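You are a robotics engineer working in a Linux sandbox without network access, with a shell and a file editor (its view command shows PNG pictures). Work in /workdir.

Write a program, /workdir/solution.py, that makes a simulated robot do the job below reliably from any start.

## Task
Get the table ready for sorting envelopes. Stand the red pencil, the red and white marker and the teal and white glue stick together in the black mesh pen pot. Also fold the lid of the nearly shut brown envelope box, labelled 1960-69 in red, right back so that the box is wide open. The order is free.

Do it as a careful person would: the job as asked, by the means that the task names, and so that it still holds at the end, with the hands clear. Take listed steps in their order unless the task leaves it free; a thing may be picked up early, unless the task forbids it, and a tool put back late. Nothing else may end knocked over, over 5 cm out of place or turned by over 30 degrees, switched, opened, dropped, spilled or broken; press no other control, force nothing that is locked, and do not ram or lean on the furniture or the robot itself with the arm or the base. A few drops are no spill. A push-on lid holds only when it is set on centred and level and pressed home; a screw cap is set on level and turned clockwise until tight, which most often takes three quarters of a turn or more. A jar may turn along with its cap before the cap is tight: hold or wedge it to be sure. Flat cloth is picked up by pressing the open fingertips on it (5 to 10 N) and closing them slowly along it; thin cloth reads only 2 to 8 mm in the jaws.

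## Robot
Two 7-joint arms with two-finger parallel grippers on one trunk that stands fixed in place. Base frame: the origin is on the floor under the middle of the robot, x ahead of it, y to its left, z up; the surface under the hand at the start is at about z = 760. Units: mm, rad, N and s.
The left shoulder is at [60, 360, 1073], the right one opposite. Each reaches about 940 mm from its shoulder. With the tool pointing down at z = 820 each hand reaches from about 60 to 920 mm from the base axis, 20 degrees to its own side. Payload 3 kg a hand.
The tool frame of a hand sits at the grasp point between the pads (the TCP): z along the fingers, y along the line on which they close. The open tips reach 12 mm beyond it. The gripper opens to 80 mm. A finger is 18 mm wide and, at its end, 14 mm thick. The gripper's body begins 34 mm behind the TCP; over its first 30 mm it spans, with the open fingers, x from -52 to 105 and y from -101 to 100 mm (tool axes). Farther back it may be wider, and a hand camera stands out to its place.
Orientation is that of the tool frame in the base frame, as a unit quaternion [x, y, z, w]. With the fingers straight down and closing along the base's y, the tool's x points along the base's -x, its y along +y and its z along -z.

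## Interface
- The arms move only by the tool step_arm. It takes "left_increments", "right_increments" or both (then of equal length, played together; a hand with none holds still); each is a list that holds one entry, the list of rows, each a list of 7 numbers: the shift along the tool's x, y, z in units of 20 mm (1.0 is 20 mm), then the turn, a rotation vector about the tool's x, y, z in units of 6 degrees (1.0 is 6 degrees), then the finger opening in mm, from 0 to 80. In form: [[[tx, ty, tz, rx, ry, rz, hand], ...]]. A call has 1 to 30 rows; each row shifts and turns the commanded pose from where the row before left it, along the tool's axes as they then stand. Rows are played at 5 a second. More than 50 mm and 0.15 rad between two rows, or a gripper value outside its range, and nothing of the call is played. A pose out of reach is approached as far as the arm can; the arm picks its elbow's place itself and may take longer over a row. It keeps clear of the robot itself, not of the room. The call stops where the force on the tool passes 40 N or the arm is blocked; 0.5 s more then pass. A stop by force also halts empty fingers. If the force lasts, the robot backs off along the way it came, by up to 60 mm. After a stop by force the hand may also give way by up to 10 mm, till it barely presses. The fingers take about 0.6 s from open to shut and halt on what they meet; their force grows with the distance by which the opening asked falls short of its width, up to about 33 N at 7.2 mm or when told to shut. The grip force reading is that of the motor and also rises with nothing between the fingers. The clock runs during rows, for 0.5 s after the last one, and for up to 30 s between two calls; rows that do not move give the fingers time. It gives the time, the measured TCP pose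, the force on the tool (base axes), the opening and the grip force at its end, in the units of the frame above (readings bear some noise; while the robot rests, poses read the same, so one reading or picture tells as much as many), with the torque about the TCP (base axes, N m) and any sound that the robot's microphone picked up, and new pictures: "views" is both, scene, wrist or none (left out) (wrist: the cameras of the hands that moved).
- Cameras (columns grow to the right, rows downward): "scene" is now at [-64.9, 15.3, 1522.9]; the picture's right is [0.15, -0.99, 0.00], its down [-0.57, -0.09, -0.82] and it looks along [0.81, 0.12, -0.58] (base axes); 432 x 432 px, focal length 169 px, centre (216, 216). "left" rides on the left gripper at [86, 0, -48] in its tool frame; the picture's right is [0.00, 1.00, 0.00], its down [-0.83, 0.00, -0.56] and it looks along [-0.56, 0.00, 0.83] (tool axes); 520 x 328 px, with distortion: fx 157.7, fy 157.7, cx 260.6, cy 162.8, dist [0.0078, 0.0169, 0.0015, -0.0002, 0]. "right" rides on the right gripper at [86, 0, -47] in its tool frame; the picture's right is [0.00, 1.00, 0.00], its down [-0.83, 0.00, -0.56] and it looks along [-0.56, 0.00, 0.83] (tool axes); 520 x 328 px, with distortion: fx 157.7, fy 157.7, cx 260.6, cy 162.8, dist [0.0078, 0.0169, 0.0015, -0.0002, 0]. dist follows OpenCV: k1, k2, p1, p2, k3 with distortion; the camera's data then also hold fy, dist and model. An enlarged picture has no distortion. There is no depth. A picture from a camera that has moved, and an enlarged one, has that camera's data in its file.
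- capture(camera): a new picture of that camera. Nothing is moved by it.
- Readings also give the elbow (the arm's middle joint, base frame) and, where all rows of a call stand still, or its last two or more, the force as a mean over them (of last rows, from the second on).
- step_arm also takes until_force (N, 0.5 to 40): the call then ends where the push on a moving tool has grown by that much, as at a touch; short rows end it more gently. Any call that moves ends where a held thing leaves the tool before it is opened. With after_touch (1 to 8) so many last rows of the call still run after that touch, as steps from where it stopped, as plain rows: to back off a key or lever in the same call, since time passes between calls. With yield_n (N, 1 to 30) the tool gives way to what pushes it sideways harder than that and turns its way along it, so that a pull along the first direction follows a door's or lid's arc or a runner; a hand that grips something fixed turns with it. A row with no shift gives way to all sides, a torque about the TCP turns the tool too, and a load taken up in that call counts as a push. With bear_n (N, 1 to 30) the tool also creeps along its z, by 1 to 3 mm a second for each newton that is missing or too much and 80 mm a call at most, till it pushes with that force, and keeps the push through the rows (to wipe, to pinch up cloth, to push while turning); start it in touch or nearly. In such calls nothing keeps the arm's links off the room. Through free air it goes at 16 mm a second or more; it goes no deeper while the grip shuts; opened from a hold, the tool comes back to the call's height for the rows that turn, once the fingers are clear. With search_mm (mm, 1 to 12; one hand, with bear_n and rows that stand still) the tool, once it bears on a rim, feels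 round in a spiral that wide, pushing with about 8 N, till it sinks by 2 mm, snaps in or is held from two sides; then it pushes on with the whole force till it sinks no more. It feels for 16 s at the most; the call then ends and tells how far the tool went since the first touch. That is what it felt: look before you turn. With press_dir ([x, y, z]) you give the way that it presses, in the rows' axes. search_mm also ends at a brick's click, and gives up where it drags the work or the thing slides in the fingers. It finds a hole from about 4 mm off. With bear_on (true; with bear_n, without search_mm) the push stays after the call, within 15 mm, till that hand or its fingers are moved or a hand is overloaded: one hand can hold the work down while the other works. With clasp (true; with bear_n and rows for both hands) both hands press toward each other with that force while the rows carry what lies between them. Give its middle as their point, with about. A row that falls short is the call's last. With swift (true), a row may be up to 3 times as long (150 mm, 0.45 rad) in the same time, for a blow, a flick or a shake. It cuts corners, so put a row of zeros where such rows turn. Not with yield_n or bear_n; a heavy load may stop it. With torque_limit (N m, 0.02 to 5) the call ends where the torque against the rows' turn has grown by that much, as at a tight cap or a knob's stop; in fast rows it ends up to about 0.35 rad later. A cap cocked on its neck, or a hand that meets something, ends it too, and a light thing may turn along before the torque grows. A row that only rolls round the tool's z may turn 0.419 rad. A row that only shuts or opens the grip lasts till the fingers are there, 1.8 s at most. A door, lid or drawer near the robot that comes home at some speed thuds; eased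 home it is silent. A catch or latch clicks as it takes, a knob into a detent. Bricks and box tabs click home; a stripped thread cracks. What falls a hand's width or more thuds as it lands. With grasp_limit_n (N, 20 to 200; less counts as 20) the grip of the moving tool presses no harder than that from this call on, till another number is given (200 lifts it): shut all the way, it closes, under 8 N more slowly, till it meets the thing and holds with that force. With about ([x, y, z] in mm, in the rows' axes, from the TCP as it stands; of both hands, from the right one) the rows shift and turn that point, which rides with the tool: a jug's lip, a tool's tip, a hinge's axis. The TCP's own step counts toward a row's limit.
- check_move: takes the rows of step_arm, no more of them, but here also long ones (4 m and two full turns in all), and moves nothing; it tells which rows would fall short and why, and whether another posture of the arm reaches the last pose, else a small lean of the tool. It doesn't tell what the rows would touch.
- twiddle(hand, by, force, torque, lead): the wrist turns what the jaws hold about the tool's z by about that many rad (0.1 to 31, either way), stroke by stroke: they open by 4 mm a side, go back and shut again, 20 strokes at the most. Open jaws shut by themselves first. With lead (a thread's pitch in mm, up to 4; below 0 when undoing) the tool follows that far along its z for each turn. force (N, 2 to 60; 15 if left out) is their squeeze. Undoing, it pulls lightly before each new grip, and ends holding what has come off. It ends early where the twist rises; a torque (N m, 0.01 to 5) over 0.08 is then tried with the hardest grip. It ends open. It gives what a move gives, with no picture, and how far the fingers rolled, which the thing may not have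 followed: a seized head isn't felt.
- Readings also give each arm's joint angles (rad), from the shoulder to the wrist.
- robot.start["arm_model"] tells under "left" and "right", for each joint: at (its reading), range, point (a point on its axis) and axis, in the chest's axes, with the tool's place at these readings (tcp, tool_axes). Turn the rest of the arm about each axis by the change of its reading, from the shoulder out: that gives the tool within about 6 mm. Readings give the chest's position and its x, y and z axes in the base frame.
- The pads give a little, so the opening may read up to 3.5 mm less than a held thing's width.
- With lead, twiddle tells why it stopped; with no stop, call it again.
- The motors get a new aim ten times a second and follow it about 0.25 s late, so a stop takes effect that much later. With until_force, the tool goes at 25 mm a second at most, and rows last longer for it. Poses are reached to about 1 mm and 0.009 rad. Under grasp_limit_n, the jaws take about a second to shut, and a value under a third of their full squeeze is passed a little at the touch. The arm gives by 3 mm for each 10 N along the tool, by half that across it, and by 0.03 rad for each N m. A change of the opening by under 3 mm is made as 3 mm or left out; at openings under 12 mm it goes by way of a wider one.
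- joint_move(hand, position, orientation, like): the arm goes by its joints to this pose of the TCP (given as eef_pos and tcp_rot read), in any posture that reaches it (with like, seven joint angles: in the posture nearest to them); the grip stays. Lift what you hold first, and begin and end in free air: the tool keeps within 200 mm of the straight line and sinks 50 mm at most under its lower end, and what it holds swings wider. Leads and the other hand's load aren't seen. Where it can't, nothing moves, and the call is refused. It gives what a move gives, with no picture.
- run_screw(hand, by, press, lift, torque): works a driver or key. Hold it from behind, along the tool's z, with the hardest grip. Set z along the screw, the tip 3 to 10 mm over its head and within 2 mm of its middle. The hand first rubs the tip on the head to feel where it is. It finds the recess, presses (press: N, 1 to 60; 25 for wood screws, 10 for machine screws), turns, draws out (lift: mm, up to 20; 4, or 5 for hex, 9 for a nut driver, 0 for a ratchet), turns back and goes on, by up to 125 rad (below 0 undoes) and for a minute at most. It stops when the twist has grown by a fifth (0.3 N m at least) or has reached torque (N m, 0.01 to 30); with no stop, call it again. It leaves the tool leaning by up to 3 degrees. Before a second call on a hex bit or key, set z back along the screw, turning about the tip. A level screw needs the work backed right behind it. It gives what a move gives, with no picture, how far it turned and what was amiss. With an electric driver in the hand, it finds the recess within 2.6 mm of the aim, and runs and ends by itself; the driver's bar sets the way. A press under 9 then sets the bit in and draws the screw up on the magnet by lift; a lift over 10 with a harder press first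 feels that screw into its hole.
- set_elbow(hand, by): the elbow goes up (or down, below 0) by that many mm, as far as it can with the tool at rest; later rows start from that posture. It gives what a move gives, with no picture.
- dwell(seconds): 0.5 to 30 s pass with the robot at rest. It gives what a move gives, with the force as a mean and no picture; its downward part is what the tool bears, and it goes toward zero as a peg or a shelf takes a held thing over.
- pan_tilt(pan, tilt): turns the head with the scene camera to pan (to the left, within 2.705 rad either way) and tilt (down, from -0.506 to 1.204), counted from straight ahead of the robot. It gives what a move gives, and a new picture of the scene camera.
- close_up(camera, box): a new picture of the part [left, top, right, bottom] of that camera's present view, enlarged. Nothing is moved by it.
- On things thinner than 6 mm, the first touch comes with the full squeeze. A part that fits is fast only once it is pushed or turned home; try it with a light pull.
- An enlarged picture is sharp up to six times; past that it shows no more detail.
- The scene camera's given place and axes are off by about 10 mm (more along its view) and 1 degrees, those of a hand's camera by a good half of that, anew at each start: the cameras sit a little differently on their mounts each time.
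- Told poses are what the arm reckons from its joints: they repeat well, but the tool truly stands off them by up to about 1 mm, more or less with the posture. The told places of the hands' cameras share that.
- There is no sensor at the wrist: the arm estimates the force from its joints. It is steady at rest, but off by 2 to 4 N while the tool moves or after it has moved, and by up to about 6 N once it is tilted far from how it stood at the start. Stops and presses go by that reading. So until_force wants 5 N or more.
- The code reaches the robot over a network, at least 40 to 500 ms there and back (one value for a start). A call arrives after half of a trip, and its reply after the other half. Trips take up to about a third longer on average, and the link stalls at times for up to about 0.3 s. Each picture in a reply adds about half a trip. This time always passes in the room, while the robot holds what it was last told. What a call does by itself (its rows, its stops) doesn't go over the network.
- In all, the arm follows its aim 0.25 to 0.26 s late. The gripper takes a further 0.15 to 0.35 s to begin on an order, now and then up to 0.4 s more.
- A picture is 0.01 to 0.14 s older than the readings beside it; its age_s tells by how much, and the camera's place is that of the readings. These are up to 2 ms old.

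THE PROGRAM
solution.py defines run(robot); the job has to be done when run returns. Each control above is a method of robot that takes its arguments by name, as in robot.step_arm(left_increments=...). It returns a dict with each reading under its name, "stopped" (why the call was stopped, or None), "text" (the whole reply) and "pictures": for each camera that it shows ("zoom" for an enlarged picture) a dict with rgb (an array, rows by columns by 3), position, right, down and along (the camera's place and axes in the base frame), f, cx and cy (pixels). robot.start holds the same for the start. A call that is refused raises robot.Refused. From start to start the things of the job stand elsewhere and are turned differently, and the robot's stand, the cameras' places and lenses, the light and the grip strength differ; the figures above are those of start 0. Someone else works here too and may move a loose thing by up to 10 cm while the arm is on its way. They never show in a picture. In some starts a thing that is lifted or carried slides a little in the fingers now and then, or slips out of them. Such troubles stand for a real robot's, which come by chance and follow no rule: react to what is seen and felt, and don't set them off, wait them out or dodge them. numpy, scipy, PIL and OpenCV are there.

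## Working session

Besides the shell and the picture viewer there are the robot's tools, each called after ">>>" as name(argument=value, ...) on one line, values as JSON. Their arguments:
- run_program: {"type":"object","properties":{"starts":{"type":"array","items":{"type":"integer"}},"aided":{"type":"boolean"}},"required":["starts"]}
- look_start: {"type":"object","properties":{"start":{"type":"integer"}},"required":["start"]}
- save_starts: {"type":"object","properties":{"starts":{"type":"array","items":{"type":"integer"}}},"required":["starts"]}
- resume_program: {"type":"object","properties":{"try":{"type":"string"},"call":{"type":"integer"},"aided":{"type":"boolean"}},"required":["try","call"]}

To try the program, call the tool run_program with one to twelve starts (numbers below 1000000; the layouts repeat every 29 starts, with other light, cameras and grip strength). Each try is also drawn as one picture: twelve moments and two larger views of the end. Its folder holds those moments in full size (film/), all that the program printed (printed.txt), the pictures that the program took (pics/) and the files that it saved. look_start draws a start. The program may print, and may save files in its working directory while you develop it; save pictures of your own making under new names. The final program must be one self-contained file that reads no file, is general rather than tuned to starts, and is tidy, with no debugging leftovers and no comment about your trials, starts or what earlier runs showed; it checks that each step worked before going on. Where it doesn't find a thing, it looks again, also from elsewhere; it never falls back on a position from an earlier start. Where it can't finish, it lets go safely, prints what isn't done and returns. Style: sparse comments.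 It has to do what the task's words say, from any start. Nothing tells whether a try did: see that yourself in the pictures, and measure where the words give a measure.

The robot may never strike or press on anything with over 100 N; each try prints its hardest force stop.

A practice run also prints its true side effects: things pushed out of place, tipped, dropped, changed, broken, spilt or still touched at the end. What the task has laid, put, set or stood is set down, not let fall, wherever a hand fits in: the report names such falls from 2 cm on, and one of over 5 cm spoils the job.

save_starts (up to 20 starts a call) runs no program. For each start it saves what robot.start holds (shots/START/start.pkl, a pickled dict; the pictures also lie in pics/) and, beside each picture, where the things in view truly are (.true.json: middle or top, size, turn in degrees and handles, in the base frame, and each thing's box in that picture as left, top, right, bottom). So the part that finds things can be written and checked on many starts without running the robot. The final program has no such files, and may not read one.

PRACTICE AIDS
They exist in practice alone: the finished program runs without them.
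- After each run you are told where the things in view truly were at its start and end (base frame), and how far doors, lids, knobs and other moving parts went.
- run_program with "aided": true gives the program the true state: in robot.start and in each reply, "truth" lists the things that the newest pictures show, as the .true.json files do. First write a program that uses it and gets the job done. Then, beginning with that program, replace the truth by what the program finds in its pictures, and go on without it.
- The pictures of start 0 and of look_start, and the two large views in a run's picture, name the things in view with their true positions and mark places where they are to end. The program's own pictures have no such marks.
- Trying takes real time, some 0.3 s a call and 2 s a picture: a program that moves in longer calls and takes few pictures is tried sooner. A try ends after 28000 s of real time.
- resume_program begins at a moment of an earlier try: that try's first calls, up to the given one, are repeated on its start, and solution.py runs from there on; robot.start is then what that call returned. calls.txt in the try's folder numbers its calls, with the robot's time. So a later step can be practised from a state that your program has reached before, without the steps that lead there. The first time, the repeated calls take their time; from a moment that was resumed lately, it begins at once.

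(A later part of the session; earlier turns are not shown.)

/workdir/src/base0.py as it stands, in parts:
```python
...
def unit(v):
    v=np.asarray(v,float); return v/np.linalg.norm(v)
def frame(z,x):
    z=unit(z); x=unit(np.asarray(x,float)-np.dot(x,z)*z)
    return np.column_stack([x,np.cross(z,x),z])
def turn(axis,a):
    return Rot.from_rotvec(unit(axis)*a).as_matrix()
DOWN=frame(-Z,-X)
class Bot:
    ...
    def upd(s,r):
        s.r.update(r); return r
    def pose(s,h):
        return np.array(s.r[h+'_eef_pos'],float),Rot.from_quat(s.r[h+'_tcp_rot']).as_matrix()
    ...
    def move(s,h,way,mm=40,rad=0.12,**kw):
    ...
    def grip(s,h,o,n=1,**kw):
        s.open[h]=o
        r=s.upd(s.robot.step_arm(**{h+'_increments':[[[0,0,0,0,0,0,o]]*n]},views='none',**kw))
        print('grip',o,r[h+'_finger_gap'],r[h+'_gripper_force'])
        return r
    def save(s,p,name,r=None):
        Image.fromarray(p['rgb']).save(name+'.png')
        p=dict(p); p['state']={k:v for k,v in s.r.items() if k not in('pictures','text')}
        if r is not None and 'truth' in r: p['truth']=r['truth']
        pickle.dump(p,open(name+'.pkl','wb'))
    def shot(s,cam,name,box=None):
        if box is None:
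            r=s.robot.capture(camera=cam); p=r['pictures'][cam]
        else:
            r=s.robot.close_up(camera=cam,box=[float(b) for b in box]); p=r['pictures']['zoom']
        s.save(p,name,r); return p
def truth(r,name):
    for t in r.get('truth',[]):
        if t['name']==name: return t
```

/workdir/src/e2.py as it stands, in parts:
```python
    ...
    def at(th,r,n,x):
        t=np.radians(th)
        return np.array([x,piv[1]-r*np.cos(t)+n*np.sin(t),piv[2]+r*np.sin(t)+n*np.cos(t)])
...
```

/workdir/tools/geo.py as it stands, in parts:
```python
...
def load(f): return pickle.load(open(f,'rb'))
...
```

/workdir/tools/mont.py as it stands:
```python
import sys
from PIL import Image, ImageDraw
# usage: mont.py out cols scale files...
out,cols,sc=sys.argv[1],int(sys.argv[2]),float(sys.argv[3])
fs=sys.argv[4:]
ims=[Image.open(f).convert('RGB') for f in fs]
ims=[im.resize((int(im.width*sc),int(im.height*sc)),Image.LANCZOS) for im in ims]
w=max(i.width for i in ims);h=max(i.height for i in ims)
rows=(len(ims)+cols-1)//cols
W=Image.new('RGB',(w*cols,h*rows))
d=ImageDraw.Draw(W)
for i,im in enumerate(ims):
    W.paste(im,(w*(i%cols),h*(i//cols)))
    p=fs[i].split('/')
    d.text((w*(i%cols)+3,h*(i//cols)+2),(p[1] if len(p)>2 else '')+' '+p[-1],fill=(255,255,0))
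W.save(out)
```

>>> run_program(starts=[0], aided=true)

```text
start 0: the program ran to its end; ended at 32 s after 24 calls; force stops 0; side effects: none; picture: runs/006_start0/film.png
truly, at the start (base frame, mm): glue stick middle [501.0, 443.0, 808.0], turned -95.0 degrees; pen pot middle [446.0, -254.0, 809.0], turned -67.0 degrees; marker pen middle [446.0, -26.0, 769.0], turned 79.0 degrees; pencil middle [419.0, 183.0, 764.0], turned 53.0 degrees; sixties envelope box lid middle [839.0, 85.0, 907.0], turned to 18.2 degrees (shut 0.0, open 178.0); first-day cover stack middle [695.0, -88.0, 820.0], turned -88.0 degrees; first-day cover stack middle [706.0, -88.0, 820.0], turned -88.0 degrees; first-day cover stack middle [721.0, -87.0, 820.0], turned -88.0 degrees; first-day cover stack middle [736.0, -87.0, 820.0], turned -88.0 degrees; first-day cover stack middle [749.0, -86.0, 820.0], turned -88.0 degrees; first-day cover stack middle [761.0, -86.0, 820.0], turned -88.0 degrees; first-day cover stack middle [775.0, -86.0, 820.0], turned -88.0 degrees; first-day cover stack middle [788.0, -85.0, 820.0], turned -88.0 degrees; first-day cover middle [795.0, -85.0, 821.0], turned -88.0 degrees; first-day cover stack middle [802.0, -85.0, 820.0], turned -88.0 degrees
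truly, at the end (base frame, mm): glue stick middle [501.0, 443.0, 808.0], turned -95.0 degrees; pen pot middle [446.0, -254.0, 809.0], turned -67.0 degrees; marker pen middle [446.0, -26.0, 769.0], turned 79.0 degrees; pencil middle [419.0, 183.0, 764.0], turned 53.0 degrees; sixties envelope box lid middle [839.0, 85.0, 907.0], turned to 18.2 degrees (shut 0.0, open 178.0); first-day cover stack middle [695.0, -88.0, 820.0], turned -88.0 degrees; first-day cover stack middle [706.0, -88.0, 820.0], turned -88.0 degrees; first-day cover stack middle [721.0, -87.0, 820.0], turned -88.0 degrees; first-day cover stack middle [736.0, -87.0, 820.0], turned -88.0 degrees; first-day cover stack middle [749.0, -86.0, 820.0], turned -88.0 degrees; first-day cover stack middle [761.0, -86.0, 820.0], turned -88.0 degrees; sixties envelope box middle [848.0, 108.0, 821.0], turned -90.0 degrees; first-day cover stack middle [775.0, -86.0, 820.0], turned -88.0 degrees; first-day cover stack middle [788.0, -85.0, 820.0], turned -88.0 degrees; first-day cover middle [795.0, -85.0, 821.0], turned -88.0 degrees; first-day cover stack middle [802.0, -85.0, 820.0], turned -88.0 degrees
truly, parts that move: sixties envelope box lid turns from 0 (shut) to 178 (open) degrees: 18.2 at the start, 18.2 to 18.2 on the way, 18.2 at the end
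right at [ 449.9 -399.1 1200.3] err [-0.1  0.9  0.3] 0.3 F [0.7, 0.3, 0.8] q [0.101, -0.539, -0.159, 2.262, -0.079, 1.412, -0.023] gap 80.0
grip 0 0.0 25.5
[655.          -6.08101858 860.35963776]
left at [ 595.    -4.7 1059.7] err [ 0.   1.4 -0.7] 0.2 F [-2.8, 2.0, -1.0] q [-1.571, -0.393, 2.039, 2.334, -0.38, -0.476, 0.648] gap 0.0
left at [ 595.2   -6.1 1006.8] err [ 0.2 -0.  86.4] 0.2 F [-0.8, 0.2, -1.3] q [-1.988, -0.393, 2.574, 2.349, -0.002, -0.574, 0.241] gap 0.0
left at [ 596.1   -6.5 1002.3] err [-58.9  -0.4 141.9] 0.6 F [-1.8, 1.4, -1.7] q [-1.984, -0.405, 2.571, 2.344, -0.003, -0.576, 0.243] gap 0.0
s1 lid 18.2
left at [598.6  -6.7 997.8] err [-56.4  -6.5  61.5] 0.8 F [-2.7, 2.2, -2.3] q [-2.002, -0.417, 2.58, 2.334, -0.021, -0.572, 0.262] gap 0.0
s40 lid 18.2
left at [602.8  -7.6 992.9] err [-52.2  -1.1  91.1] 0.9 F [-1.4, 1.1, -2.2] q [-2.054, -0.428, 2.634, 2.32, -0.005, -0.576, 0.237] gap 0.0
s40b lid 18.2
left at [ 6.386e+02 -5.000e-01  9.687e+02] err [-16.4 -53.  -57.5] 1.7 F [-1.9, 2.9, -2.7] q [-2.314, -0.503, 2.857, 2.215, -0.003, -0.572, 0.152] gap 0.0
s70 lid 18.2
left at [654.   30.2 999.2] err [-1.   0.4 -0.3] 0.5 F [-2.1, 1.7, -2.1] q [-2.279, -0.456, 2.709, 2.227, -0.215, -0.572, 0.335] gap 0.0
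s70b lid 18.2
left at [ 655.4  125.6 1073.7] err [ 0.4 -0.7  1.1] 0.1 F [-0.4, 1.6, -2.1] q [-2.356, -0.223, 2.531, 2.299, -0.728, -0.513, 0.611] gap 0.0
s95 lid 18.2
left at [ 654.9   94.  1057.7] err [-0.1 -0.4 -0.3] 0.2 F [-2.2, 2.3, -1.7] q [-2.26, -0.286, 2.506, 2.286, -0.593, -0.524, 0.559] gap 0.0
s95b lid 18.2
```

```bash
cd /workdir && cat > src/kin0.py <<'EOF'

class Chain:
    def __init__(s, m, chest):
        s.at=np.array(m['at']); s.lo,s.hi=np.array(m['range']).T
        s.point=np.array(m['point'])+chest
        s.axis=np.array([unit(a) for a in m['axis']])
        s.tcp=np.array(m['tcp'])+chest
        A=np.array(m['tool_axes']).T
        s.R=frame(A[:,2],A[:,0])
        s.K=np.array([np.cross(np.eye(3),a) for a in s.axis])
    def fk(s,q):
        q=np.atleast_2d(q); n=len(q)
        R=np.tile(np.eye(3),(n,1,1)); t=np.zeros((n,3)); P=np.empty((n,7,3)); A=np.empty((n,7,3))
        for j in range(7):
            P[:,j]=R@s.point[j]+t; A[:,j]=R@s.axis[j]
            d=(q[:,j]-s.at[j])[:,None,None]
            R=R@(np.eye(3)+np.sin(d)*s.K[j]+(1-np.cos(d))*(s.K[j]@s.K[j]))
            t=P[:,j]-R@s.point[j]
        return R@s.tcp+t,R@s.R,P,A
    def ik(s,p,R,q,iters=40,pad=0.05,pull=0.0):
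        q=np.array(np.atleast_2d(q),float)
        mid=(s.lo+s.hi)/2
        for it in range(iters+1):
            t,Rq,P,A=s.fk(q)
            e=np.concatenate([(p-t)/300,Rot.from_matrix(R@Rq.transpose(0,2,1)).as_rotvec()],1)
            if it==iters: break
            J=np.concatenate([np.cross(A,t[:,None]-P)/300,A],2).transpose(0,2,1)
            room=np.minimum(q-s.lo,s.hi-q)
            g=pull*np.sign(mid-q)*np.exp(-room/0.35)*(it<iters-4)
            W=np.clip((room-pad)/0.15,0.02,1)
            JW=J*W[:,None]
            r=e-(J@g[...,None])[...,0]
            dq=(JW.transpose(0,2,1)@np.linalg.solve(JW@J.transpose(0,2,1)+1e-3*np.eye(6),r[...,None]))[...,0]+g
            dq*=np.minimum(1,0.4/(np.abs(dq).max(1,keepdims=True)+1e-9))
            q=np.clip(q+dq,s.lo+pad,s.hi-pad)
        return q,np.linalg.norm(e,axis=1)*300
EOF
cat > tools/k1.py <<'EOF'
exec(open('src/base0.py').read()); exec(open('src/kin0.py').read())
import time
np.set_printoptions(precision=2,suppress=True,linewidth=200)
d=pickle.load(open('shots/0/start.pkl','rb'))
C={h:Chain(d['arm_model'][h],np.array(d['chest position'])) for h in('left','right')}
print(C['left'].fk([-1.988, -0.393, 2.574, 2.349, -0.002, -0.574, 0.241])[0],C['right'].fk([-0.609, 0.513, 0.983, 2.22, -0.852, 0.049, 0.199])[0])
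rng=np.random.default_rng(0)
def best(h,p,R,n=60):
    c=C[h]
    q0=c.lo+(c.hi-c.lo)*rng.random((n,7)); q0[:,1]*=0.6
    q,e=c.ik(np.array(p,float),R,q0,60,pull=0.15)
    P=c.fk(q)[2]
    ok=(e<2)&(P[:,3,2]>1050)
    if not ok.any(): return None
    room=np.minimum(q-c.lo,c.hi-q).min(1)
    i=np.argmax(np.where(ok,room,-1))
    return room[i],q[i],P[i,3]
if __name__=='__main__':
  for h in('left','right'):
    for p in ([610,-140,870],[610,10,870],[710,10,870]):
      print(h,p)
      for pit in (0,15,30,45):
        row=''
        for yaw in range(-90,91,15):
            z=turn(Z,np.radians(yaw))@np.array([np.cos(np.radians(pit)),0,-np.sin(np.radians(pit))])
            r=best(h,p,frame(z,-Z),30)
            row+=f'{r[0]:5.2f}' if r else '   - '
        print('  pitch',pit,row)
EOF
time python3 tools/k1.py
```

```text
[[ 594.92   -6.18 1006.03]] [[624.95 -67.91 978.24]]
left [610, -140, 870]
  pitch 0  0.84 0.67 0.33 0.11 0.35 0.58 0.17   -    -    -    -    -    - 
  pitch 15  0.93 0.82 0.30   -  0.12 0.51 0.05 0.19 0.24 0.21   -    -    - 
  pitch 30  0.97 0.98 0.49 0.23 0.31 0.48 0.47 0.44 0.39 0.30   -    -    - 
  pitch 45  1.00 1.01 0.87 0.74 0.64 0.58 0.74 0.66 0.55 0.42 0.30   -    - 
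left [610, 10, 870]
  pitch 0  0.97 0.80 0.49 0.17 0.18 0.47 0.51 0.21   -    -    -    -    - 
  pitch 15  1.08 0.66 0.54 0.09   -  0.24 0.59 0.08 0.20 0.25 0.23 0.18   - 
  pitch 30  1.09 1.03 0.64 0.25 0.12 0.27 0.48 0.49 0.48 0.42 0.35 0.25 0.14
  pitch 45  1.10 1.04 0.97 0.70 0.63 0.71 0.56 0.68 0.71 0.59 0.48 0.35 0.19
left [710, 10, 870]
  pitch 0  0.73 0.86 0.56 0.30 0.12 0.37 0.49 0.15   -    -    -    -    - 
  pitch 15  0.77 0.95 0.79 0.25   -  0.15 0.51 0.05 0.20 0.24 0.21   -    - 
  pitch 30  0.84 1.00 0.80 0.47 0.22 0.30 0.46 0.48 0.47 0.39 0.32   -    - 
  pitch 45  0.95 0.98 0.89 0.89 0.73 0.70 0.56 0.55 0.53 0.56 0.45 0.28   - 
right [610, -140, 870]
  pitch 0    -    -    -  0.06 0.18 0.60 0.59 0.27 0.15 0.41 0.62 0.69 0.97
  pitch 15  0.18 0.22 0.26 0.22 0.10 0.41 0.36   -    -  0.35 0.77 0.87 1.01
  pitch 30  0.24 0.34 0.42 0.48 0.50 0.59 0.30 0.09 0.12 0.42 0.75 0.86 0.97
  pitch 45  0.34 0.49 0.59 0.68 0.67 0.66 0.68 0.54 0.56 0.76 0.84 0.87 0.96
right [610, 10, 870]
  pitch 0    -    -    -    -    -  0.18 0.35 0.36 0.19 0.15 0.50 0.80 0.97
  pitch 15    -  0.16 0.22 0.25 0.21 0.05 0.54 0.29   -  0.05 0.51 0.75 0.77
  pitch 30    -  0.23 0.34 0.41 0.46 0.49 0.48 0.31 0.13 0.23 0.61 0.95 1.07
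  pitch 45  0.17 0.33 0.47 0.59 0.68 0.73 0.64 0.72 0.66 0.71 0.83 1.07 1.12
right [710, 10, 870]
  pitch 0    -    -    -    -    -  0.10 0.53 0.42 0.13 0.24 0.67 0.85 0.74
  pitch 15    -    -  0.18 0.23 0.21   -  0.35 0.20   -  0.17 0.77 0.93 0.80
  pitch 30    -    -  0.30 0.38 0.46 0.46 0.43 0.35 0.23 0.45 0.95 0.98 0.84
  pitch 45    -  0.25 0.40 0.55 0.60 0.64 0.57 0.56 0.77 0.75 0.93 0.98 0.91
real	0m6.131s
user	0m6.213s
sys	0m0.040s
```

```bash
cd /workdir && cat > src/e2.py <<'EOF'
def best(c,p,R,n=60):
    rng=np.random.default_rng(0)
    q0=c.lo+(c.hi-c.lo)*rng.random((n,7)); q0[:,1]*=0.6
    q,e=c.ik(np.array(p,float),R,q0,60,pull=0.15)
    P=c.fk(q)[2]
    ok=(e<2)&(P[:,3,2]>1050)
    room=np.minimum(q-c.lo,c.hi-q).min(1)
    i=np.argmax(np.where(ok,room,-1))
    print('best',room[i],q[i].round(2),P[i,3])
    return q[i]
def run(robot):
    b=Bot(robot)
    C={h:Chain(robot.start['arm_model'][h],np.array(robot.start['chest position'])) for h in('left','right')}
    L=truth(robot.start,'sixties envelope box lid')
    piv=np.array(L['pivot']); xf=piv[0]-196
    def at(th,r,n,x):
        t=np.radians(th)
        return np.array([x,piv[1]-r*np.cos(t)+n*np.sin(t),piv[2]+r*np.sin(t)+n*np.cos(t)])
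    def ang(name):
        r=robot.capture(camera='scene'); b.save(r['pictures']['scene'],name)
        print(name,'lid',truth(r,'sixties envelope box lid')['now'])
    b.upd(robot.pan_tilt(pan=0.0,tilt=0.7))
    b.move('right',[([450,-500,1200],DOWN)])
    pit=np.radians(30)
    R=frame([np.cos(pit),0,-np.sin(pit)],-Z)
    b.grip('left',0)
    p=at(18.2,183,-84,xf+2)
    q=best(C['left'],p,R)
    r=b.upd(robot.joint_move(hand='left',position=list(p+[-60,0,150]),orientation=list(Rot.from_matrix(R).as_quat()),like=list(q)))
    print(r['text'])
    b.move('left',[(p+[-60,0,60],R)])
    b.shot('left','l0')
    b.move('left',[(p+[-30,0,17],R),(p,R)],mm=10,until_force=8)
    b.shot('left','l1'); ang('s1')
    for th0,th1 in [(18.2,40),(40,70),(70,95)]:
        b.move('left',[(at(t,183,-84,xf+2),R) for t in np.linspace(th0,th1,8)[1:]],mm=12)
        ang(f's{th1}')
        b.move('left',[(at(t,183,-84,xf+2),R) for t in (th1-5,th1-10)],mm=12)
        robot.dwell(seconds=2)
        ang(f's{th1}b')
EOF
cat src/base0.py src/kin0.py src/e2.py > solution.py
```

```text
(no output)
```

>>> run_program(starts=[0], aided=true)

```text
start 0: the program ran to its end; ended at 40 s after 24 calls; force stops 0; side effects: none; picture: runs/007_start0/film.png
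truly, at the start (base frame, mm): glue stick middle [501.0, 443.0, 808.0], turned -95.0 degrees; pen pot middle [446.0, -254.0, 809.0], turned -67.0 degrees; marker pen middle [446.0, -26.0, 769.0], turned 79.0 degrees; pencil middle [419.0, 183.0, 764.0], turned 53.0 degrees; sixties envelope box lid middle [839.0, 85.0, 907.0], turned to 18.2 degrees (shut 0.0, open 178.0); first-day cover stack middle [695.0, -88.0, 820.0], turned -88.0 degrees; first-day cover stack middle [706.0, -88.0, 820.0], turned -88.0 degrees; first-day cover stack middle [721.0, -87.0, 820.0], turned -88.0 degrees; first-day cover stack middle [736.0, -87.0, 820.0], turned -88.0 degrees; first-day cover stack middle [749.0, -86.0, 820.0], turned -88.0 degrees; first-day cover stack middle [761.0, -86.0, 820.0], turned -88.0 degrees; first-day cover stack middle [775.0, -86.0, 820.0], turned -88.0 degrees; first-day cover stack middle [788.0, -85.0, 820.0], turned -88.0 degrees; first-day cover middle [795.0, -85.0, 821.0], turned -88.0 degrees; first-day cover stack middle [802.0, -85.0, 820.0], turned -88.0 degrees
truly, at the end (base frame, mm): pen pot middle [446.0, -254.0, 809.0], turned -67.0 degrees; marker pen middle [446.0, -26.0, 769.0], turned 79.0 degrees; pencil middle [419.0, 183.0, 764.0], turned 53.0 degrees; sixties envelope box lid middle [840.0, 190.0, 994.0], turned to 93.5 degrees (shut 0.0, open 178.0); sticky note middle [797.0, 113.0, 878.0], turned -89.0 degrees; first-day cover stack middle [666.0, 108.0, 822.0], turned -90.0 degrees; first-day cover middle [671.0, 108.0, 821.0], turned -90.0 degrees; first-day cover middle [681.0, 108.0, 821.0], turned -90.0 degrees; first-day cover stack middle [676.0, 108.0, 820.0], turned -90.0 degrees; first-day cover stack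 middle [688.0, 108.0, 821.0], turned -90.0 degrees; first-day cover stack middle [701.0, 108.0, 821.0], turned -90.0 degrees; first-day cover stack middle [716.0, 108.0, 820.0], turned -90.0 degrees; first-day cover stack middle [728.0, 108.0, 820.0], turned -90.0 degrees; first-day cover stack middle [742.0, 108.0, 820.0], turned -90.0 degrees; first-day cover stack middle [756.0, 108.0, 820.0], turned -90.0 degrees; first-day cover stack middle [769.0, 108.0, 821.0], turned -90.0 degrees
truly, parts that move: sixties envelope box lid turns from 0 (shut) to 178 (open) degrees: 18.2 at the start, 18.2 to 93.5 on the way, 93.5 at the end
right at [ 450.6 -500.7 1200.5] err [ 0.6 -0.7  0.5] 0.2 F [0.0, 1.1, 0.2] q [0.01, -0.48, -0.286, 2.201, -0.129, 1.405, -0.227] gap 80.0
grip 0 0.0 25.7
best 0.5076939998528577 [ 1.49  1.12 -1.12  1.69 -2.03 -0.07 -3.12] [ 159.48949566   66.9654364  1177.36231045]
time_s: 10.6
left_eef_pos: [594.7, -6.3, 1010.7]
left_tcp_rot: [0.001, 0.866, -0.001, 0.499]
left_wrist_force: [-1.1, 0.3, -2.5]
left_torque: [-0.05, -0.41, -0.05]
left_finger_gap: 0.0
left_gripper_force: 25.2
left_joint angles: [1.798, 1.051, -1.499, 1.834, -2.136, -0.335, -3.058]
left_elbow: [78.1, 71.0, 1224.9]
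right_eef_pos: [450.5, -500.6, 1200.1]
right_tcp_rot: [0.0, 1.0, 0.0, 0.0]
right_wrist_force: [0.9, 1.7, -0.5]
right_torque: [-0.17, 0.19, 0.31]
right_finger_gap: 80.0
right_gripper_force: 0.0
right_joint angles: [0.009, -0.48, -0.284, 2.201, -0.133, 1.405, -0.222]
right_elbow: [-16.0, -383.8, 1390.1]
chest position: [-0.1, -0.2, 1073.0]
chest axes: [[1.0, 0.0, 0.0], [0.0, 1.0, 0.0002], [0.0, -0.0002, 1.0]]
head pan, tilt: [0.002, 0.698]
left at [595.7  -5.6 920. ] err [ 0.7  0.5 -0.4] 0.1 F [-2.6, 1.9, -2.5] q [1.731, 1.044, -1.292, 1.881, -2.119, -0.133, -3.039] gap 0.0
left at [655.2  -5.9 860.3] err [ 0.2  0.2 -0.1] 0.3 F [-2.2, 1.0, -1.7] q [1.494, 1.143, -1.14, 1.686, -2.028, -0.084, -3.103] gap 0.0
s1 lid 18.2
left at [654.6  -1.1 936.8] err [-0.4 -0.9  0.5] 0.2 F [-2.4, 2.8, -4.4] q [1.559, 1.08, -1.283, 1.707, -2.056, -0.206, -3.128] gap 0.0
s40 lid 40.4
left at [655.1  -5.5 902.1] err [0.1 1.  0.3] 0.4 F [-1.3, 1.4, -0.7] q [1.525, 1.093, -1.203, 1.7, -2.058, -0.134, -3.119] gap 0.0
s40b lid 29.9
left at [ 655.    52.2 1026.2] err [ 0.  -0.3 -0. ] 0.3 F [-1.3, 0.9, -1.8] q [1.587, 0.829, -1.354, 1.803, -2.229, -0.208, -3.199] gap 0.0
s70 lid 69.8
left at [654.4  28.8 999.8] err [-0.6 -1.   0.3] 0.4 F [-2.2, -2.2, 1.8] q [1.578, 0.916, -1.328, 1.763, -2.185, -0.213, -3.163] gap 0.0
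s70b lid 60.4
left at [ 655.6  128.1 1071.6] err [ 0.6  1.8 -1. ] 0.4 F [-3.4, 0.8, -3.5] q [1.587, 0.555, -1.386, 1.918, -2.417, -0.134, -3.271] gap 0.0
s95 lid 93.5
left at [ 655.4   94.9 1058.5] err [0.4 0.5 0.5] 0.1 F [-1.3, 1.1, -1.8] q [1.588, 0.665, -1.37, 1.866, -2.361, -0.169, -3.231] gap 0.0
s95b lid 93.5
```

```bash
cd /workdir && python3 tools/mont.py view/m.png 3 1.0 runs/007_start0/{l0,l1,s1,s40,s70,s95b}.png
```

```text
(no output)
```

View /workdir/view/m.png

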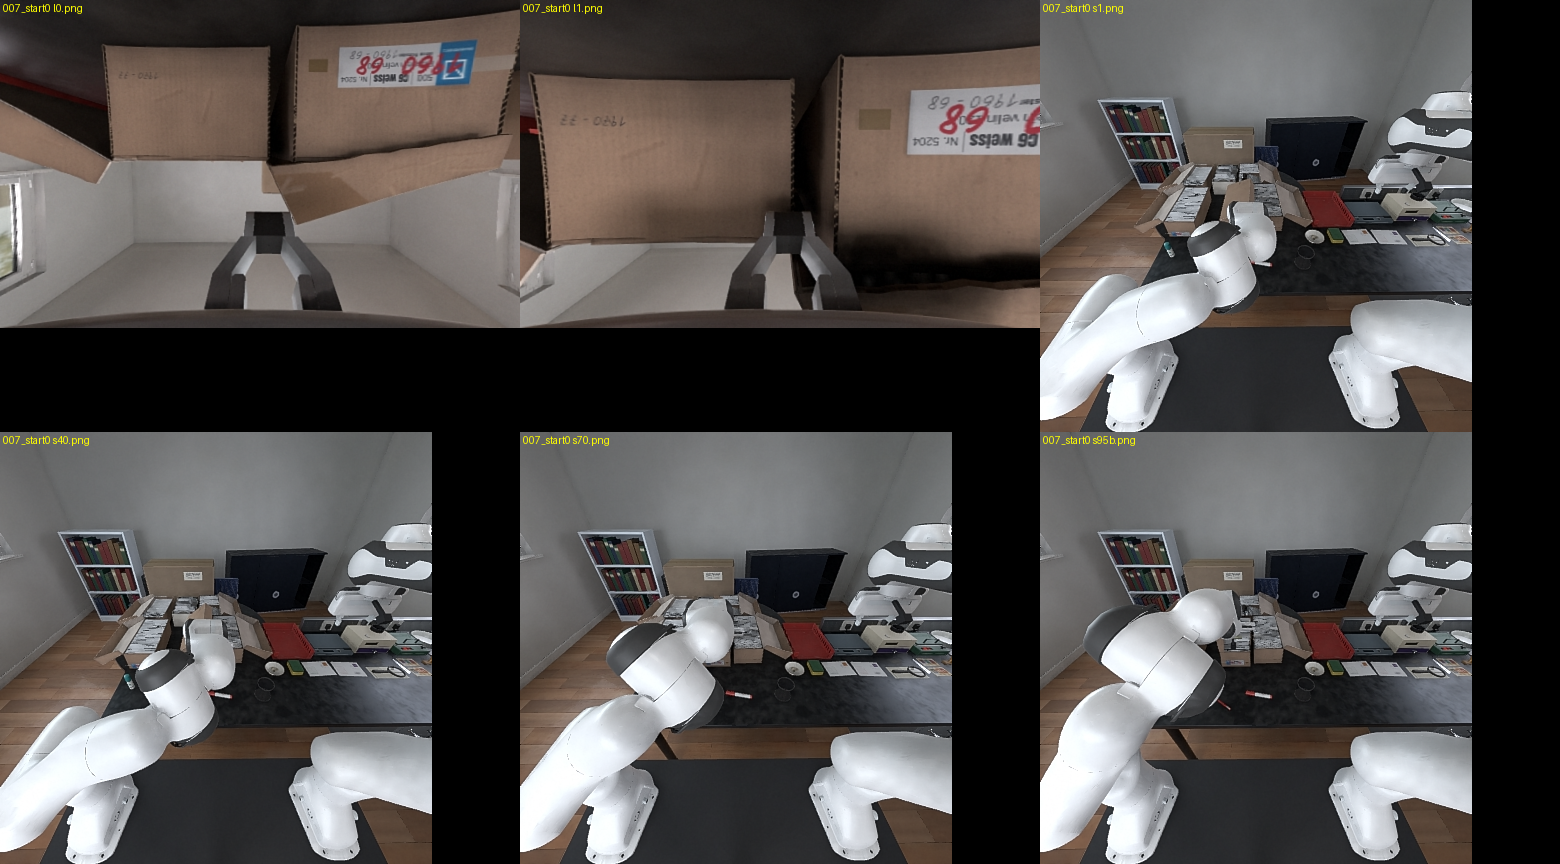

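```bash
cd /workdir && cat > tools/k2.py <<'EOF'
__name__='x'
exec(open('tools/k1.py').read())
def lidf(th):
    t=np.radians(th); return np.array([0,-np.cos(t),np.sin(t)]),np.array([0,np.sin(t),np.cos(t)])
def track(c,poses,n=60):
    q=c.lo+(c.hi-c.lo)*rng.random((n,7)); q[:,1]*=0.6
    worst=np.full(n,9.);lowe=np.full(n,9999.);Q=[]
    for i,(p,R) in enumerate(poses):
        q1,e=c.ik(p,R,q,60 if i==0 else 8,pull=0.15 if i==0 else 0.0)
        room=np.minimum(q1-c.lo,c.hi-q1).min(1)
        if i: room=np.where(np.abs(q1-q).max(1)>0.6,-1,room)
        worst=np.minimum(worst,np.where(e<2,room,-1)); q=q1; Q.append(q)
        lowe=np.minimum(lowe,c.fk(q)[2][:,3,2])
    worst=np.where(lowe>1000,worst,-1)
    i=np.argmax(worst); return worst[i],Q[0][i],Q[-1][i],c.fk(Q[-1][i])[2][0,3]
for a0,a1,pe in [(30,30,0),(30,15,0),(30,0,0),(30,0,15),(30,-15,0),(30,-15,15),(30,15,15),(30,30,15),(15,15,0),(0,0,0),(30,-30,10)]:
    out=[]
    for xf,hy in [(603,43),(603,194),(703,43),(703,194)]:
        poses=[]
        for th in np.linspace(90,180,13):
            s=(th-90)/90; a=np.radians(a0+(a1-a0)*s)
            er,en=lidf(th)
            z=X*np.cos(a)-er*np.sin(a)
            R=frame(z,-er)
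            R=turn(Y,np.radians(pe*s))@R
            poses.append((np.array([xf+8,hy,883])+110*er-22*en,R))
        w,q0,q1,el=track(C['left'],poses)
        out.append(f'{w:.2f} {el.round(0)}')
    print(a0,a1,pe,out,q0,q1)
EOF
time python3 tools/k2.py
```

```text
[[ 594.92   -6.18 1006.03]] [[624.95 -67.91 978.24]]
30 30 0 ['-1.00 [ 382.  384. 1024.]', '0.05 [ 241.  202. 1294.]', '-1.00 [ 280.  597. 1029.]', '0.06 [ 282.  214. 1263.]'] [ 1.51  1.01 -1.24  1.93  2.33  0.2  -1.32] [ 0.82  0.77 -0.85  2.24  2.8   1.46 -0.95]
30 15 0 ['-1.00 [118.  60. 957.]', '-1.00 [  87.   40. 1014.]', '-1.00 [ 122.   41. 1043.]', '-1.00 [ 279.  312. 1311.]'] [-1.6  -1.07  1.87  1.95  2.3   0.24 -1.24] [-2.81 -0.51  2.81  2.25  2.81  1.21 -1.34]
30 0 0 ['0.13 [ 178.  172. 1313.]', '-1.00 [ 159.  670. 1051.]', '-1.00 [305. 177. 959.]', '-1.00 [ 111.  244. 1374.]'] [-2.81 -0.47 -2.81  2.12  0.87 -0.53 -0.6 ] [-2.2  -0.15 -2.81  2.18 -2.81 -0.53  1.15]
30 0 15 ['0.12 [ 180.  211. 1338.]', '-1.00 [ 136.   47. 1018.]', '0.05 [ 256.  247. 1309.]', '-1.00 [ 233.  273. 1336.]'] [-2.81 -0.47 -2.81  2.12  0.87 -0.53 -0.59] [-2.81 -0.39 -2.81  2.89 -0.09 -0.53  1.14]
30 -15 0 ['0.29 [ 167.  150. 1299.]', '-1.00 [  26.   41. 1011.]', '0.20 [ 245.  185. 1277.]', '-1.00 [ 262.  107. 1113.]'] [ 1.13  0.61 -0.84  2.23  0.2  -0.46  0.4 ] [ 1.09  1.27 -0.84  2.13  0.8  -0.53  2.03]
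30 -15 15 ['0.29 [ 167.  180. 1323.]', '-1.00 [  60.   39. 1013.]', '0.22 [ 242.  205. 1295.]', '-1.00 [ 162.   54. 1020.]'] [ 1.51  1.   -1.23  1.93  2.34  0.19 -1.34] [ 1.5   1.68 -1.34  1.97  2.81  0.25  0.4 ]
30 15 15 ['-1.00 [281. 149. 958.]', '-1.00 [ 383.  384. 1110.]', '-1.00 [ 382.  390. 1118.]', '-1.00 [333. 220. 962.]'] [-2.68 -1.32 -2.81  0.15 -2.81 -0.53 -2.19] [-2.76 -1.68 -2.81  0.15 -2.81 -0.53 -1.32]
30 30 15 ['-1.00 [ 195.  652. 1015.]', '0.25 [ 215.  214. 1321.]', '0.05 [ 243.  203. 1294.]', '0.28 [ 267.  229. 1289.]'] [ 1.5   0.98 -1.22  1.92  2.36  0.18 -1.38] [ 0.83  0.66 -0.87  2.21  2.58  1.17 -0.77]
15 15 0 ['-1.00 [ 165.  663. 1011.]', '-1.00 [  55.  680. 1008.]', '-1.00 [ 152.   52. 1133.]', '-1.00 [ 174.   59. 1018.]'] [-1.87 -0.57  2.14  2.01 -2.7   0.41 -3.  ] [-1.69 -1.67  1.89  2.22 -2.77  1.08 -0.21]
0 0 0 ['0.45 [ 134.  114. 1275.]', '0.06 [ 199.  184. 1311.]', '0.35 [ 210.  132. 1252.]', '0.05 [ 242.  160. 1257.]'] [-1.66 -0.85  1.95  2.1  -2.6   0.67 -2.76] [-2.07 -0.8   2.23  2.22 -2.81  1.04 -1.11]
30 -30 10 ['0.38 [ 158.  142. 1296.]', '-1.00 [  96.   41. 1011.]', '0.26 [ 235.  165. 1268.]', '-1.00 [ 235.  272. 1334.]'] [-2.81 -0.18 -2.81  2.15 -2.41  0.29 -3.6 ] [-2.81 -0.4  -2.81  2.3  -2.26  1.15 -2.04]
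real	0m3.738s
user	0m3.690s
sys	0m0.119s
```

```bash
cd /workdir && cat > src/e3.py <<'EOF'
def best(c,p,R,q0,n=40):
    rng=np.random.default_rng(0)
    q=np.array(q0)+rng.normal(0,0.5,(n,7)); q[:,6]=rng.uniform(c.lo[6],c.hi[6],n)
    q,e=c.ik(np.array(p,float),R,np.clip(q,c.lo+.1,c.hi-.1),60,pull=0.1)
    P=c.fk(q)[2]
    ok=(e<2)&(P[:,3,2]>1150)
    room=np.minimum(q-c.lo,c.hi-q).min(1)
    i=np.argmax(np.where(ok,np.minimum(room,0.6)-0.05*np.abs(q-q0).sum(1),-9))
    print('best',room[i],q[i].round(2),P[i,3].round())
    return q[i]
def run(robot):
    b=Bot(robot)
    C={h:Chain(robot.start['arm_model'][h],np.array(robot.start['chest position'])) for h in('left','right')}
    L=truth(robot.start,'sixties envelope box lid')
    piv=np.array(L['pivot']); xf=piv[0]-196
    def at(th,r,n,x):
        t=np.radians(th)
        return np.array([x,piv[1]-r*np.cos(t)+n*np.sin(t),piv[2]+r*np.sin(t)+n*np.cos(t)])
    def ang(name=None):
        r=robot.capture(camera='scene')
        if name: b.save(r['pictures']['scene'],name)
        print(name,'lid',truth(r,'sixties envelope box lid')['now'])
    def jump(h,p,R):
        q=best(C[h],p,R,b.r[h+'_joint angles'])
        r=b.upd(robot.joint_move(hand=h,position=list(p),orientation=list(Rot.from_matrix(R).as_quat()),like=list(q)))
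        print('jump',r['time_s'],r[h+'_joint angles'])
    b.upd(robot.pan_tilt(pan=0.1,tilt=0.65))
    b.move('left',[([450,500,1200],DOWN)])
    def lifter(th,over=14):
        s=np.clip((th-18)/92,0,1)
        t=np.radians(40+20*s)
        R=frame([0,np.sin(t),-np.cos(t)],-Z)
        B=at(th,189,-62,xf-3)
        return B+R@np.array([9,0,over-12]),R
    def catcher(th,over=18):
        R=frame([0,-1,-1],Z)
        A=at(th,181,2,xf+50)
        t=np.radians(th); er=np.array([0,-np.cos(t),np.sin(t)])
        if th<135: return A-over*er-R@np.array([9,0,12]),R
        return A+R@np.array([-9,0,over-12]),R
    b.grip('right',0); b.grip('left',0)
    p,R=lifter(18.2,19); p=p-[0,0,3]; print(p)
    jump('right',p+[0,-40,150],R)
    b.move('right',[(p+[0,-30,50],R)])
    b.shot('right','r0')
    b.move('right',[(p+[0,-22,14],R),(p,R)],mm=10,until_force=8)
    b.shot('right','r1'); ang('s1')
    b.move('right',[lifter(t,19) for t in np.linspace(18.2,70,12)[1:]],mm=20)
    ang('s70')
    for t in (80,86,92):
        b.move('right',[lifter(t-5,19),lifter(t,19)],mm=10);  ang()
        b.move('right',[lifter(t-5,19)],mm=10); robot.dwell(seconds=1); ang()
    p,R=catcher(118)
    jump('left',p+[0,60,80],R)
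    b.move('left',[(p,R)],mm=20)
    for t in (96,100,104,108,112):
        b.move('right',[lifter(t,19)],mm=8); robot.dwell(seconds=1); print(t); ang()
    ang('s112'); b.shot('left','l0')
    p,R=b.pose('right')
    b.move('right',[(p+[0,-80,40],R)])
    for t0,t1 in [(118,135),(135,155),(155,171)]:
        b.move('left',[catcher(t) for t in np.linspace(t0,t1,5)[1:]],mm=15); ang(f's{t1}'); b.shot('left',f'l{t1}')
    p,R=b.pose('left')
    p[2]=886+15
    b.move('left',[(p,R)],mm=5); ang()
    r=b.move('left',[(p+[0,30,0],R)],mm=3); print(r['text']); ang('send'); b.shot('left','lend')
    b.move('left',[(p+[0,60,120],R)]); ang('send2')
EOF
cat src/base0.py src/kin0.py src/e3.py > solution.py
```

```text
(no output)
```

>>> run_program(starts=[9], aided=true)

```text
start 9: the program ran to its end; ended at 92 s after 63 calls; force stops 0; side effects: none; picture: runs/008_start9/film.png
truly, at the start (base frame, mm): glue stick middle [523.0, 163.0, 808.0], turned 106.0 degrees; pen pot middle [558.0, -220.0, 809.0], turned 104.0 degrees; marker pen middle [590.0, -19.0, 769.0], turned -43.0 degrees; pencil middle [571.0, 214.0, 764.0], turned 89.0 degrees; sixties envelope box lid middle [889.0, 85.0, 907.0], turned to 18.2 degrees (shut 0.0, open 178.0)
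truly, at the end (base frame, mm): glue stick middle [523.0, 163.0, 808.0], turned 106.0 degrees; pen pot middle [558.0, -220.0, 809.0], turned 104.0 degrees; marker pen middle [590.0, -19.0, 769.0], turned -43.0 degrees; pencil middle [571.0, 214.0, 764.0], turned 89.0 degrees; sixties envelope box lid middle [890.0, 304.0, 894.0], turned to 180.1 degrees (shut 0.0, open 178.0); first-day cover stack middle [755.0, 421.0, 820.0], turned -91.0 degrees; first-day cover stack middle [742.0, 421.0, 820.0], turned -91.0 degrees; first-day cover stack middle [770.0, 421.0, 820.0], turned -91.0 degrees; first-day cover stack middle [729.0, 422.0, 820.0], turned -91.0 degrees; first-day cover stack middle [784.0, 421.0, 820.0], turned -91.0 degrees; first-day cover stack middle [715.0, 422.0, 820.0], turned -91.0 degrees; first-day cover stack middle [795.0, 421.0, 820.0], turned -91.0 degrees; first-day cover stack middle [702.0, 422.0, 820.0], turned -91.0 degrees; first-day cover stack middle [807.0, 421.0, 820.0], turned -91.0 degrees; first-day cover stack middle [820.0, 421.0, 820.0], turned -91.0 degrees; first-day cover stack middle [835.0, 421.0, 820.0], turned -91.0 degrees
truly, parts that move: sixties envelope box lid turns from 0 (shut) to 178 (open) degrees: 18.2 at the start, 18.2 to 180.1 on the way, 180.1 at the end; eighties envelope box lid turns from 0 (shut) to 178 (open) degrees: 211.4 at the start, 211.4 to 211.4 on the way, 211.4 at the end
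6
None lid 100.9
right at [ 699.7  165.6 1068.5] err [-0.3 -0.3 -0. ] 0.3 F [0.8, 1.0, -0.8] q [0.291, 0.754, 0.428, 1.272, 0.846, 0.761, -1.567] gap 0.0
100
None lid 118.0
right at [ 701.3  180.2 1069.9] err [ 1.3  0.3 -0.2] 0.3 F [-0.1, -0.8, -0.6] q [0.316, 0.784, 0.429, 1.227, 0.841, 0.744, -1.545] gap 0.0
104
None lid 118.1
right at [ 699.8  193.7 1070.4] err [-0.2 -0.2 -0.2] 0.2 F [1.3, 0.5, -0.6] q [0.337, 0.813, 0.433, 1.187, 0.836, 0.738, -1.531] gap 0.0
108
None lid 118.1
right at [ 699.9  208.  1070.9] err [-0.1  0.1  0.7] 0.5 F [2.1, 0.0, -1.2] q [0.361, 0.85, 0.433, 1.131, 0.82, 0.74, -1.52] gap 0.0
112
None lid 118.1
s112 lid 118.1
right at [ 699.9  128.4 1110.2] err [ 0.   0.4 -0.7] 0.3 F [1.1, -0.1, -0.4] q [0.218, 0.637, 0.429, 1.365, 0.929, 0.817, -1.616] gap 0.0
left at [752.9 323.8 999.1] err [-0.1 -0.7  0.1] 0.1 F [1.0, -2.9, 0.5] q [0.005, 0.6, -0.185, 1.482, 0.906, 1.356, 1.073] gap 0.0
s135 lid 135.1
left at [753.4 360.1 947.6] err [0.4 0.1 0.5] 0.1 F [-2.3, -1.6, 1.6] q [-0.045, 0.688, -0.185, 1.463, 0.915, 1.344, 0.99] gap 0.0
s155 lid 155.8
left at [753.6 375.  897.7] err [ 0.6  0.8 -1. ] 0.1 F [1.0, 1.7, 1.4] q [-0.072, 0.77, -0.175, 1.449, 0.929, 1.311, 0.927] gap 0.0
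s171 lid 172.1
left at [753.7 375.2 901.4] err [0.1 0.2 0.4] 0.0 F [1.9, -1.1, 0.3] q [-0.072, 0.764, -0.176, 1.449, 0.925, 1.314, 0.93] gap 0.0
None lid 171.3
left at [753.  404.3 901.7] err [-0.6 -0.7  0.7] 0.0 F [-0.3, -1.2, 2.1] q [-0.112, 0.785, -0.185, 1.408, 0.911, 1.354, 0.916] gap 0.0
time_s: 88.3
left_eef_pos: [753.0, 404.3, 901.7]
left_tcp_rot: [-0.653, 0.654, -0.27, -0.27]
left_wrist_force: [-0.3, -1.2, 2.1]
left_torque: [0.15, -0.28, -0.05]
left_finger_gap: 0.0
left_gripper_force: 25.2
left_joint angles: [-0.112, 0.785, -0.185, 1.408, 0.911, 1.354, 0.916]
left_elbow: [337.0, 406.0, 1239.1]
right_eef_pos: [699.4, 127.9, 1110.4]
right_tcp_rot: [0.614, -0.61, -0.353, -0.355]
right_wrist_force: [1.5, -0.9, 0.0]
right_torque: [0.16, -0.05, 0.37]
right_finger_gap: 0.0
right_gripper_force: 22.8
right_joint angles: [0.218, 0.637, 0.429, 1.365, 0.929, 0.817, -1.616]
right_elbow: [294.8, -272.9, 1282.8]
left joints allow a turn about the tool's z of: [4.712, -1.222]
chest position: [0.1, -0.1, 1072.9]
chest axes: [[1.0, 0.0, 0.0], [0.0, 1.0, 0.0], [0.0, 0.0, 1.0]]
head pan, tilt: [0.099, 0.649]
send lid 180.1
left at [ 753.1  435.1 1020.9] err [-0.5  0.1 -0.1] 0.3 F [-0.5, -1.2, 0.7] q [-0.134, 0.672, -0.244, 1.307, 0.874, 1.545, 1.028] gap 0.0
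send2 lid 180.1
```

```bash
cd /workdir && head -40 runs/008_start9/printed.txt | cut -c1-150; python3 tools/mont.py view/m.png 4 0.85 runs/008_start9/{r0,r1,l0,lend,s1,s112,s171,send2}.png
```

```text
left at [ 449.7  500.1 1199.6] err [-0.3  0.1 -0.4] 0.3 F [-1.6, -0.1, 1.1] q [-0.052, -0.475, -0.237, 2.206, -0.106, 1.401, -0.248] gap 79.9
grip 0 0.0 23.0
grip 0 0.0 24.7
[700.          -8.29590964 868.98381869]
best 1.2575343051069345 [ 0.13  0.47  0.24  1.68  0.73  0.9  -1.68] [ 270. -312. 1318.]
jump 11.7 [0.127, 0.473, 0.243, 1.672, 0.726, 0.897, -1.674]
right at [699.5 -38.5 918.9] err [-0.5 -0.2 -0.1] 0.0 F [0.4, 0.3, 1.5] q [0.131, 0.628, 0.276, 1.689, 0.773, 0.747, -1.792] gap 0.0
right at [699.7  -8.5 868.2] err [-0.3 -0.2 -0.8] 0.2 F [0.5, -1.5, 0.7] q [0.173, 0.752, 0.293, 1.627, 0.775, 0.667, -1.803] gap 0.0
s1 lid 18.2
right at [ 699.7   70.6 1028.3] err [-0.3  0.7  0.3] 0.3 F [-0.2, -0.5, -1.2] q [0.192, 0.618, 0.365, 1.517, 0.859, 0.791, -1.669] gap 0.0
s70 lid 72.6
right at [ 700.5   98.7 1046.7] err [ 0.5 -0.7 -0.3] 0.3 F [0.3, -0.7, -0.4] q [0.213, 0.648, 0.389, 1.45, 0.869, 0.789, -1.646] gap 0.0
None lid 83.4
right at [ 699.7   84.2 1037.9] err [-0.3 -0.  -0.2] 0.3 F [0.1, 1.4, -0.1] q [0.197, 0.628, 0.382, 1.491, 0.866, 0.789, -1.663] gap 0.0
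None lid 78.0
right at [ 700.   118.7 1056.6] err [0.  0.2 0.8] 0.6 F [0.6, -0.3, -0.2] q [0.241, 0.67, 0.393, 1.398, 0.852, 0.787, -1.595] gap 0.0
None lid 90.4
right at [ 700.2  102.6 1048. ] err [ 0.2  0.1 -0.6] 0.4 F [2.4, 0.1, -0.2] q [0.213, 0.651, 0.398, 1.447, 0.869, 0.777, -1.641] gap 0.0
None lid 90.4
right at [ 700.   138.1 1063.1] err [ 0.  -0.3  0.4] 0.1 F [-0.4, 0.3, -2.5] q [0.258, 0.702, 0.412, 1.353, 0.859, 0.771, -1.588] gap 0.0
None lid 96.7
right at [ 699.8  121.8 1056.9] err [-0.2  0.  -0.2] 0.2 F [0.3, -0.2, -2.0] q [0.234, 0.677, 0.41, 1.396, 0.859, 0.778, -1.613] gap 0.0
None lid 96.7
best 0.8763685705538853 [-0.03  0.53 -0.22  1.33  0.87  1.54  1.2 ] [ 289.  384. 1305.]
jump 46.6 [-0.024, 0.531, -0.22, 1.333, 0.869, 1.541, 1.203]
left at [ 753.1  286.6 1028.4] err [0.1 0.5 0.3] 0.1 F [0.9, -1.0, 0.2] q [0.054, 0.553, -0.176, 1.489, 0.904, 1.342, 1.141] gap 0.0
right at [ 699.3  152.1 1066.2] err [-0.7  0.   0.1] 0.3 F [1.0, -1.0, -0.1] q [0.274, 0.724, 0.422, 1.319, 0.853, 0.759, -1.573] gap 0.0
96
None lid 100.9
right at [ 699.7  165.6 1068.5] err [-0.3 -0.3 -0. ] 0.3 F [0.8, 1.0, -0.8] q [0.291, 0.754, 0.428, 1.272, 0.846, 0.761, -1.567] gap 0.0
100
None lid 118.0
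right at [ 701.3  180.2 1069.9] err [ 1.3  0.3 -0.2] 0.3 F [-0.1, -0.8, -0.6] q [0.316, 0.784, 0.429, 1.227, 0.841, 0.744, -1.545] gap 0.0
104
None lid 118.1
right at [ 699.8  193.7 1070.4] err [-0.2 -0.2 -0.2] 0.2 F [1.3, 0.5, -0.6] q [0.337, 0.813, 0.433, 1.187, 0.836, 0.738, -1.531] gap 0.0
108
None lid 118.1
right at [ 699.9  208.  1070.9] err [-0.1  0.1  0.7] 0.5 F [2.1, 0.0, -1.2] q [0.361, 0.85, 0.433, 1.131, 0.82, 0.74, -1.52] gap 0.0
112
```

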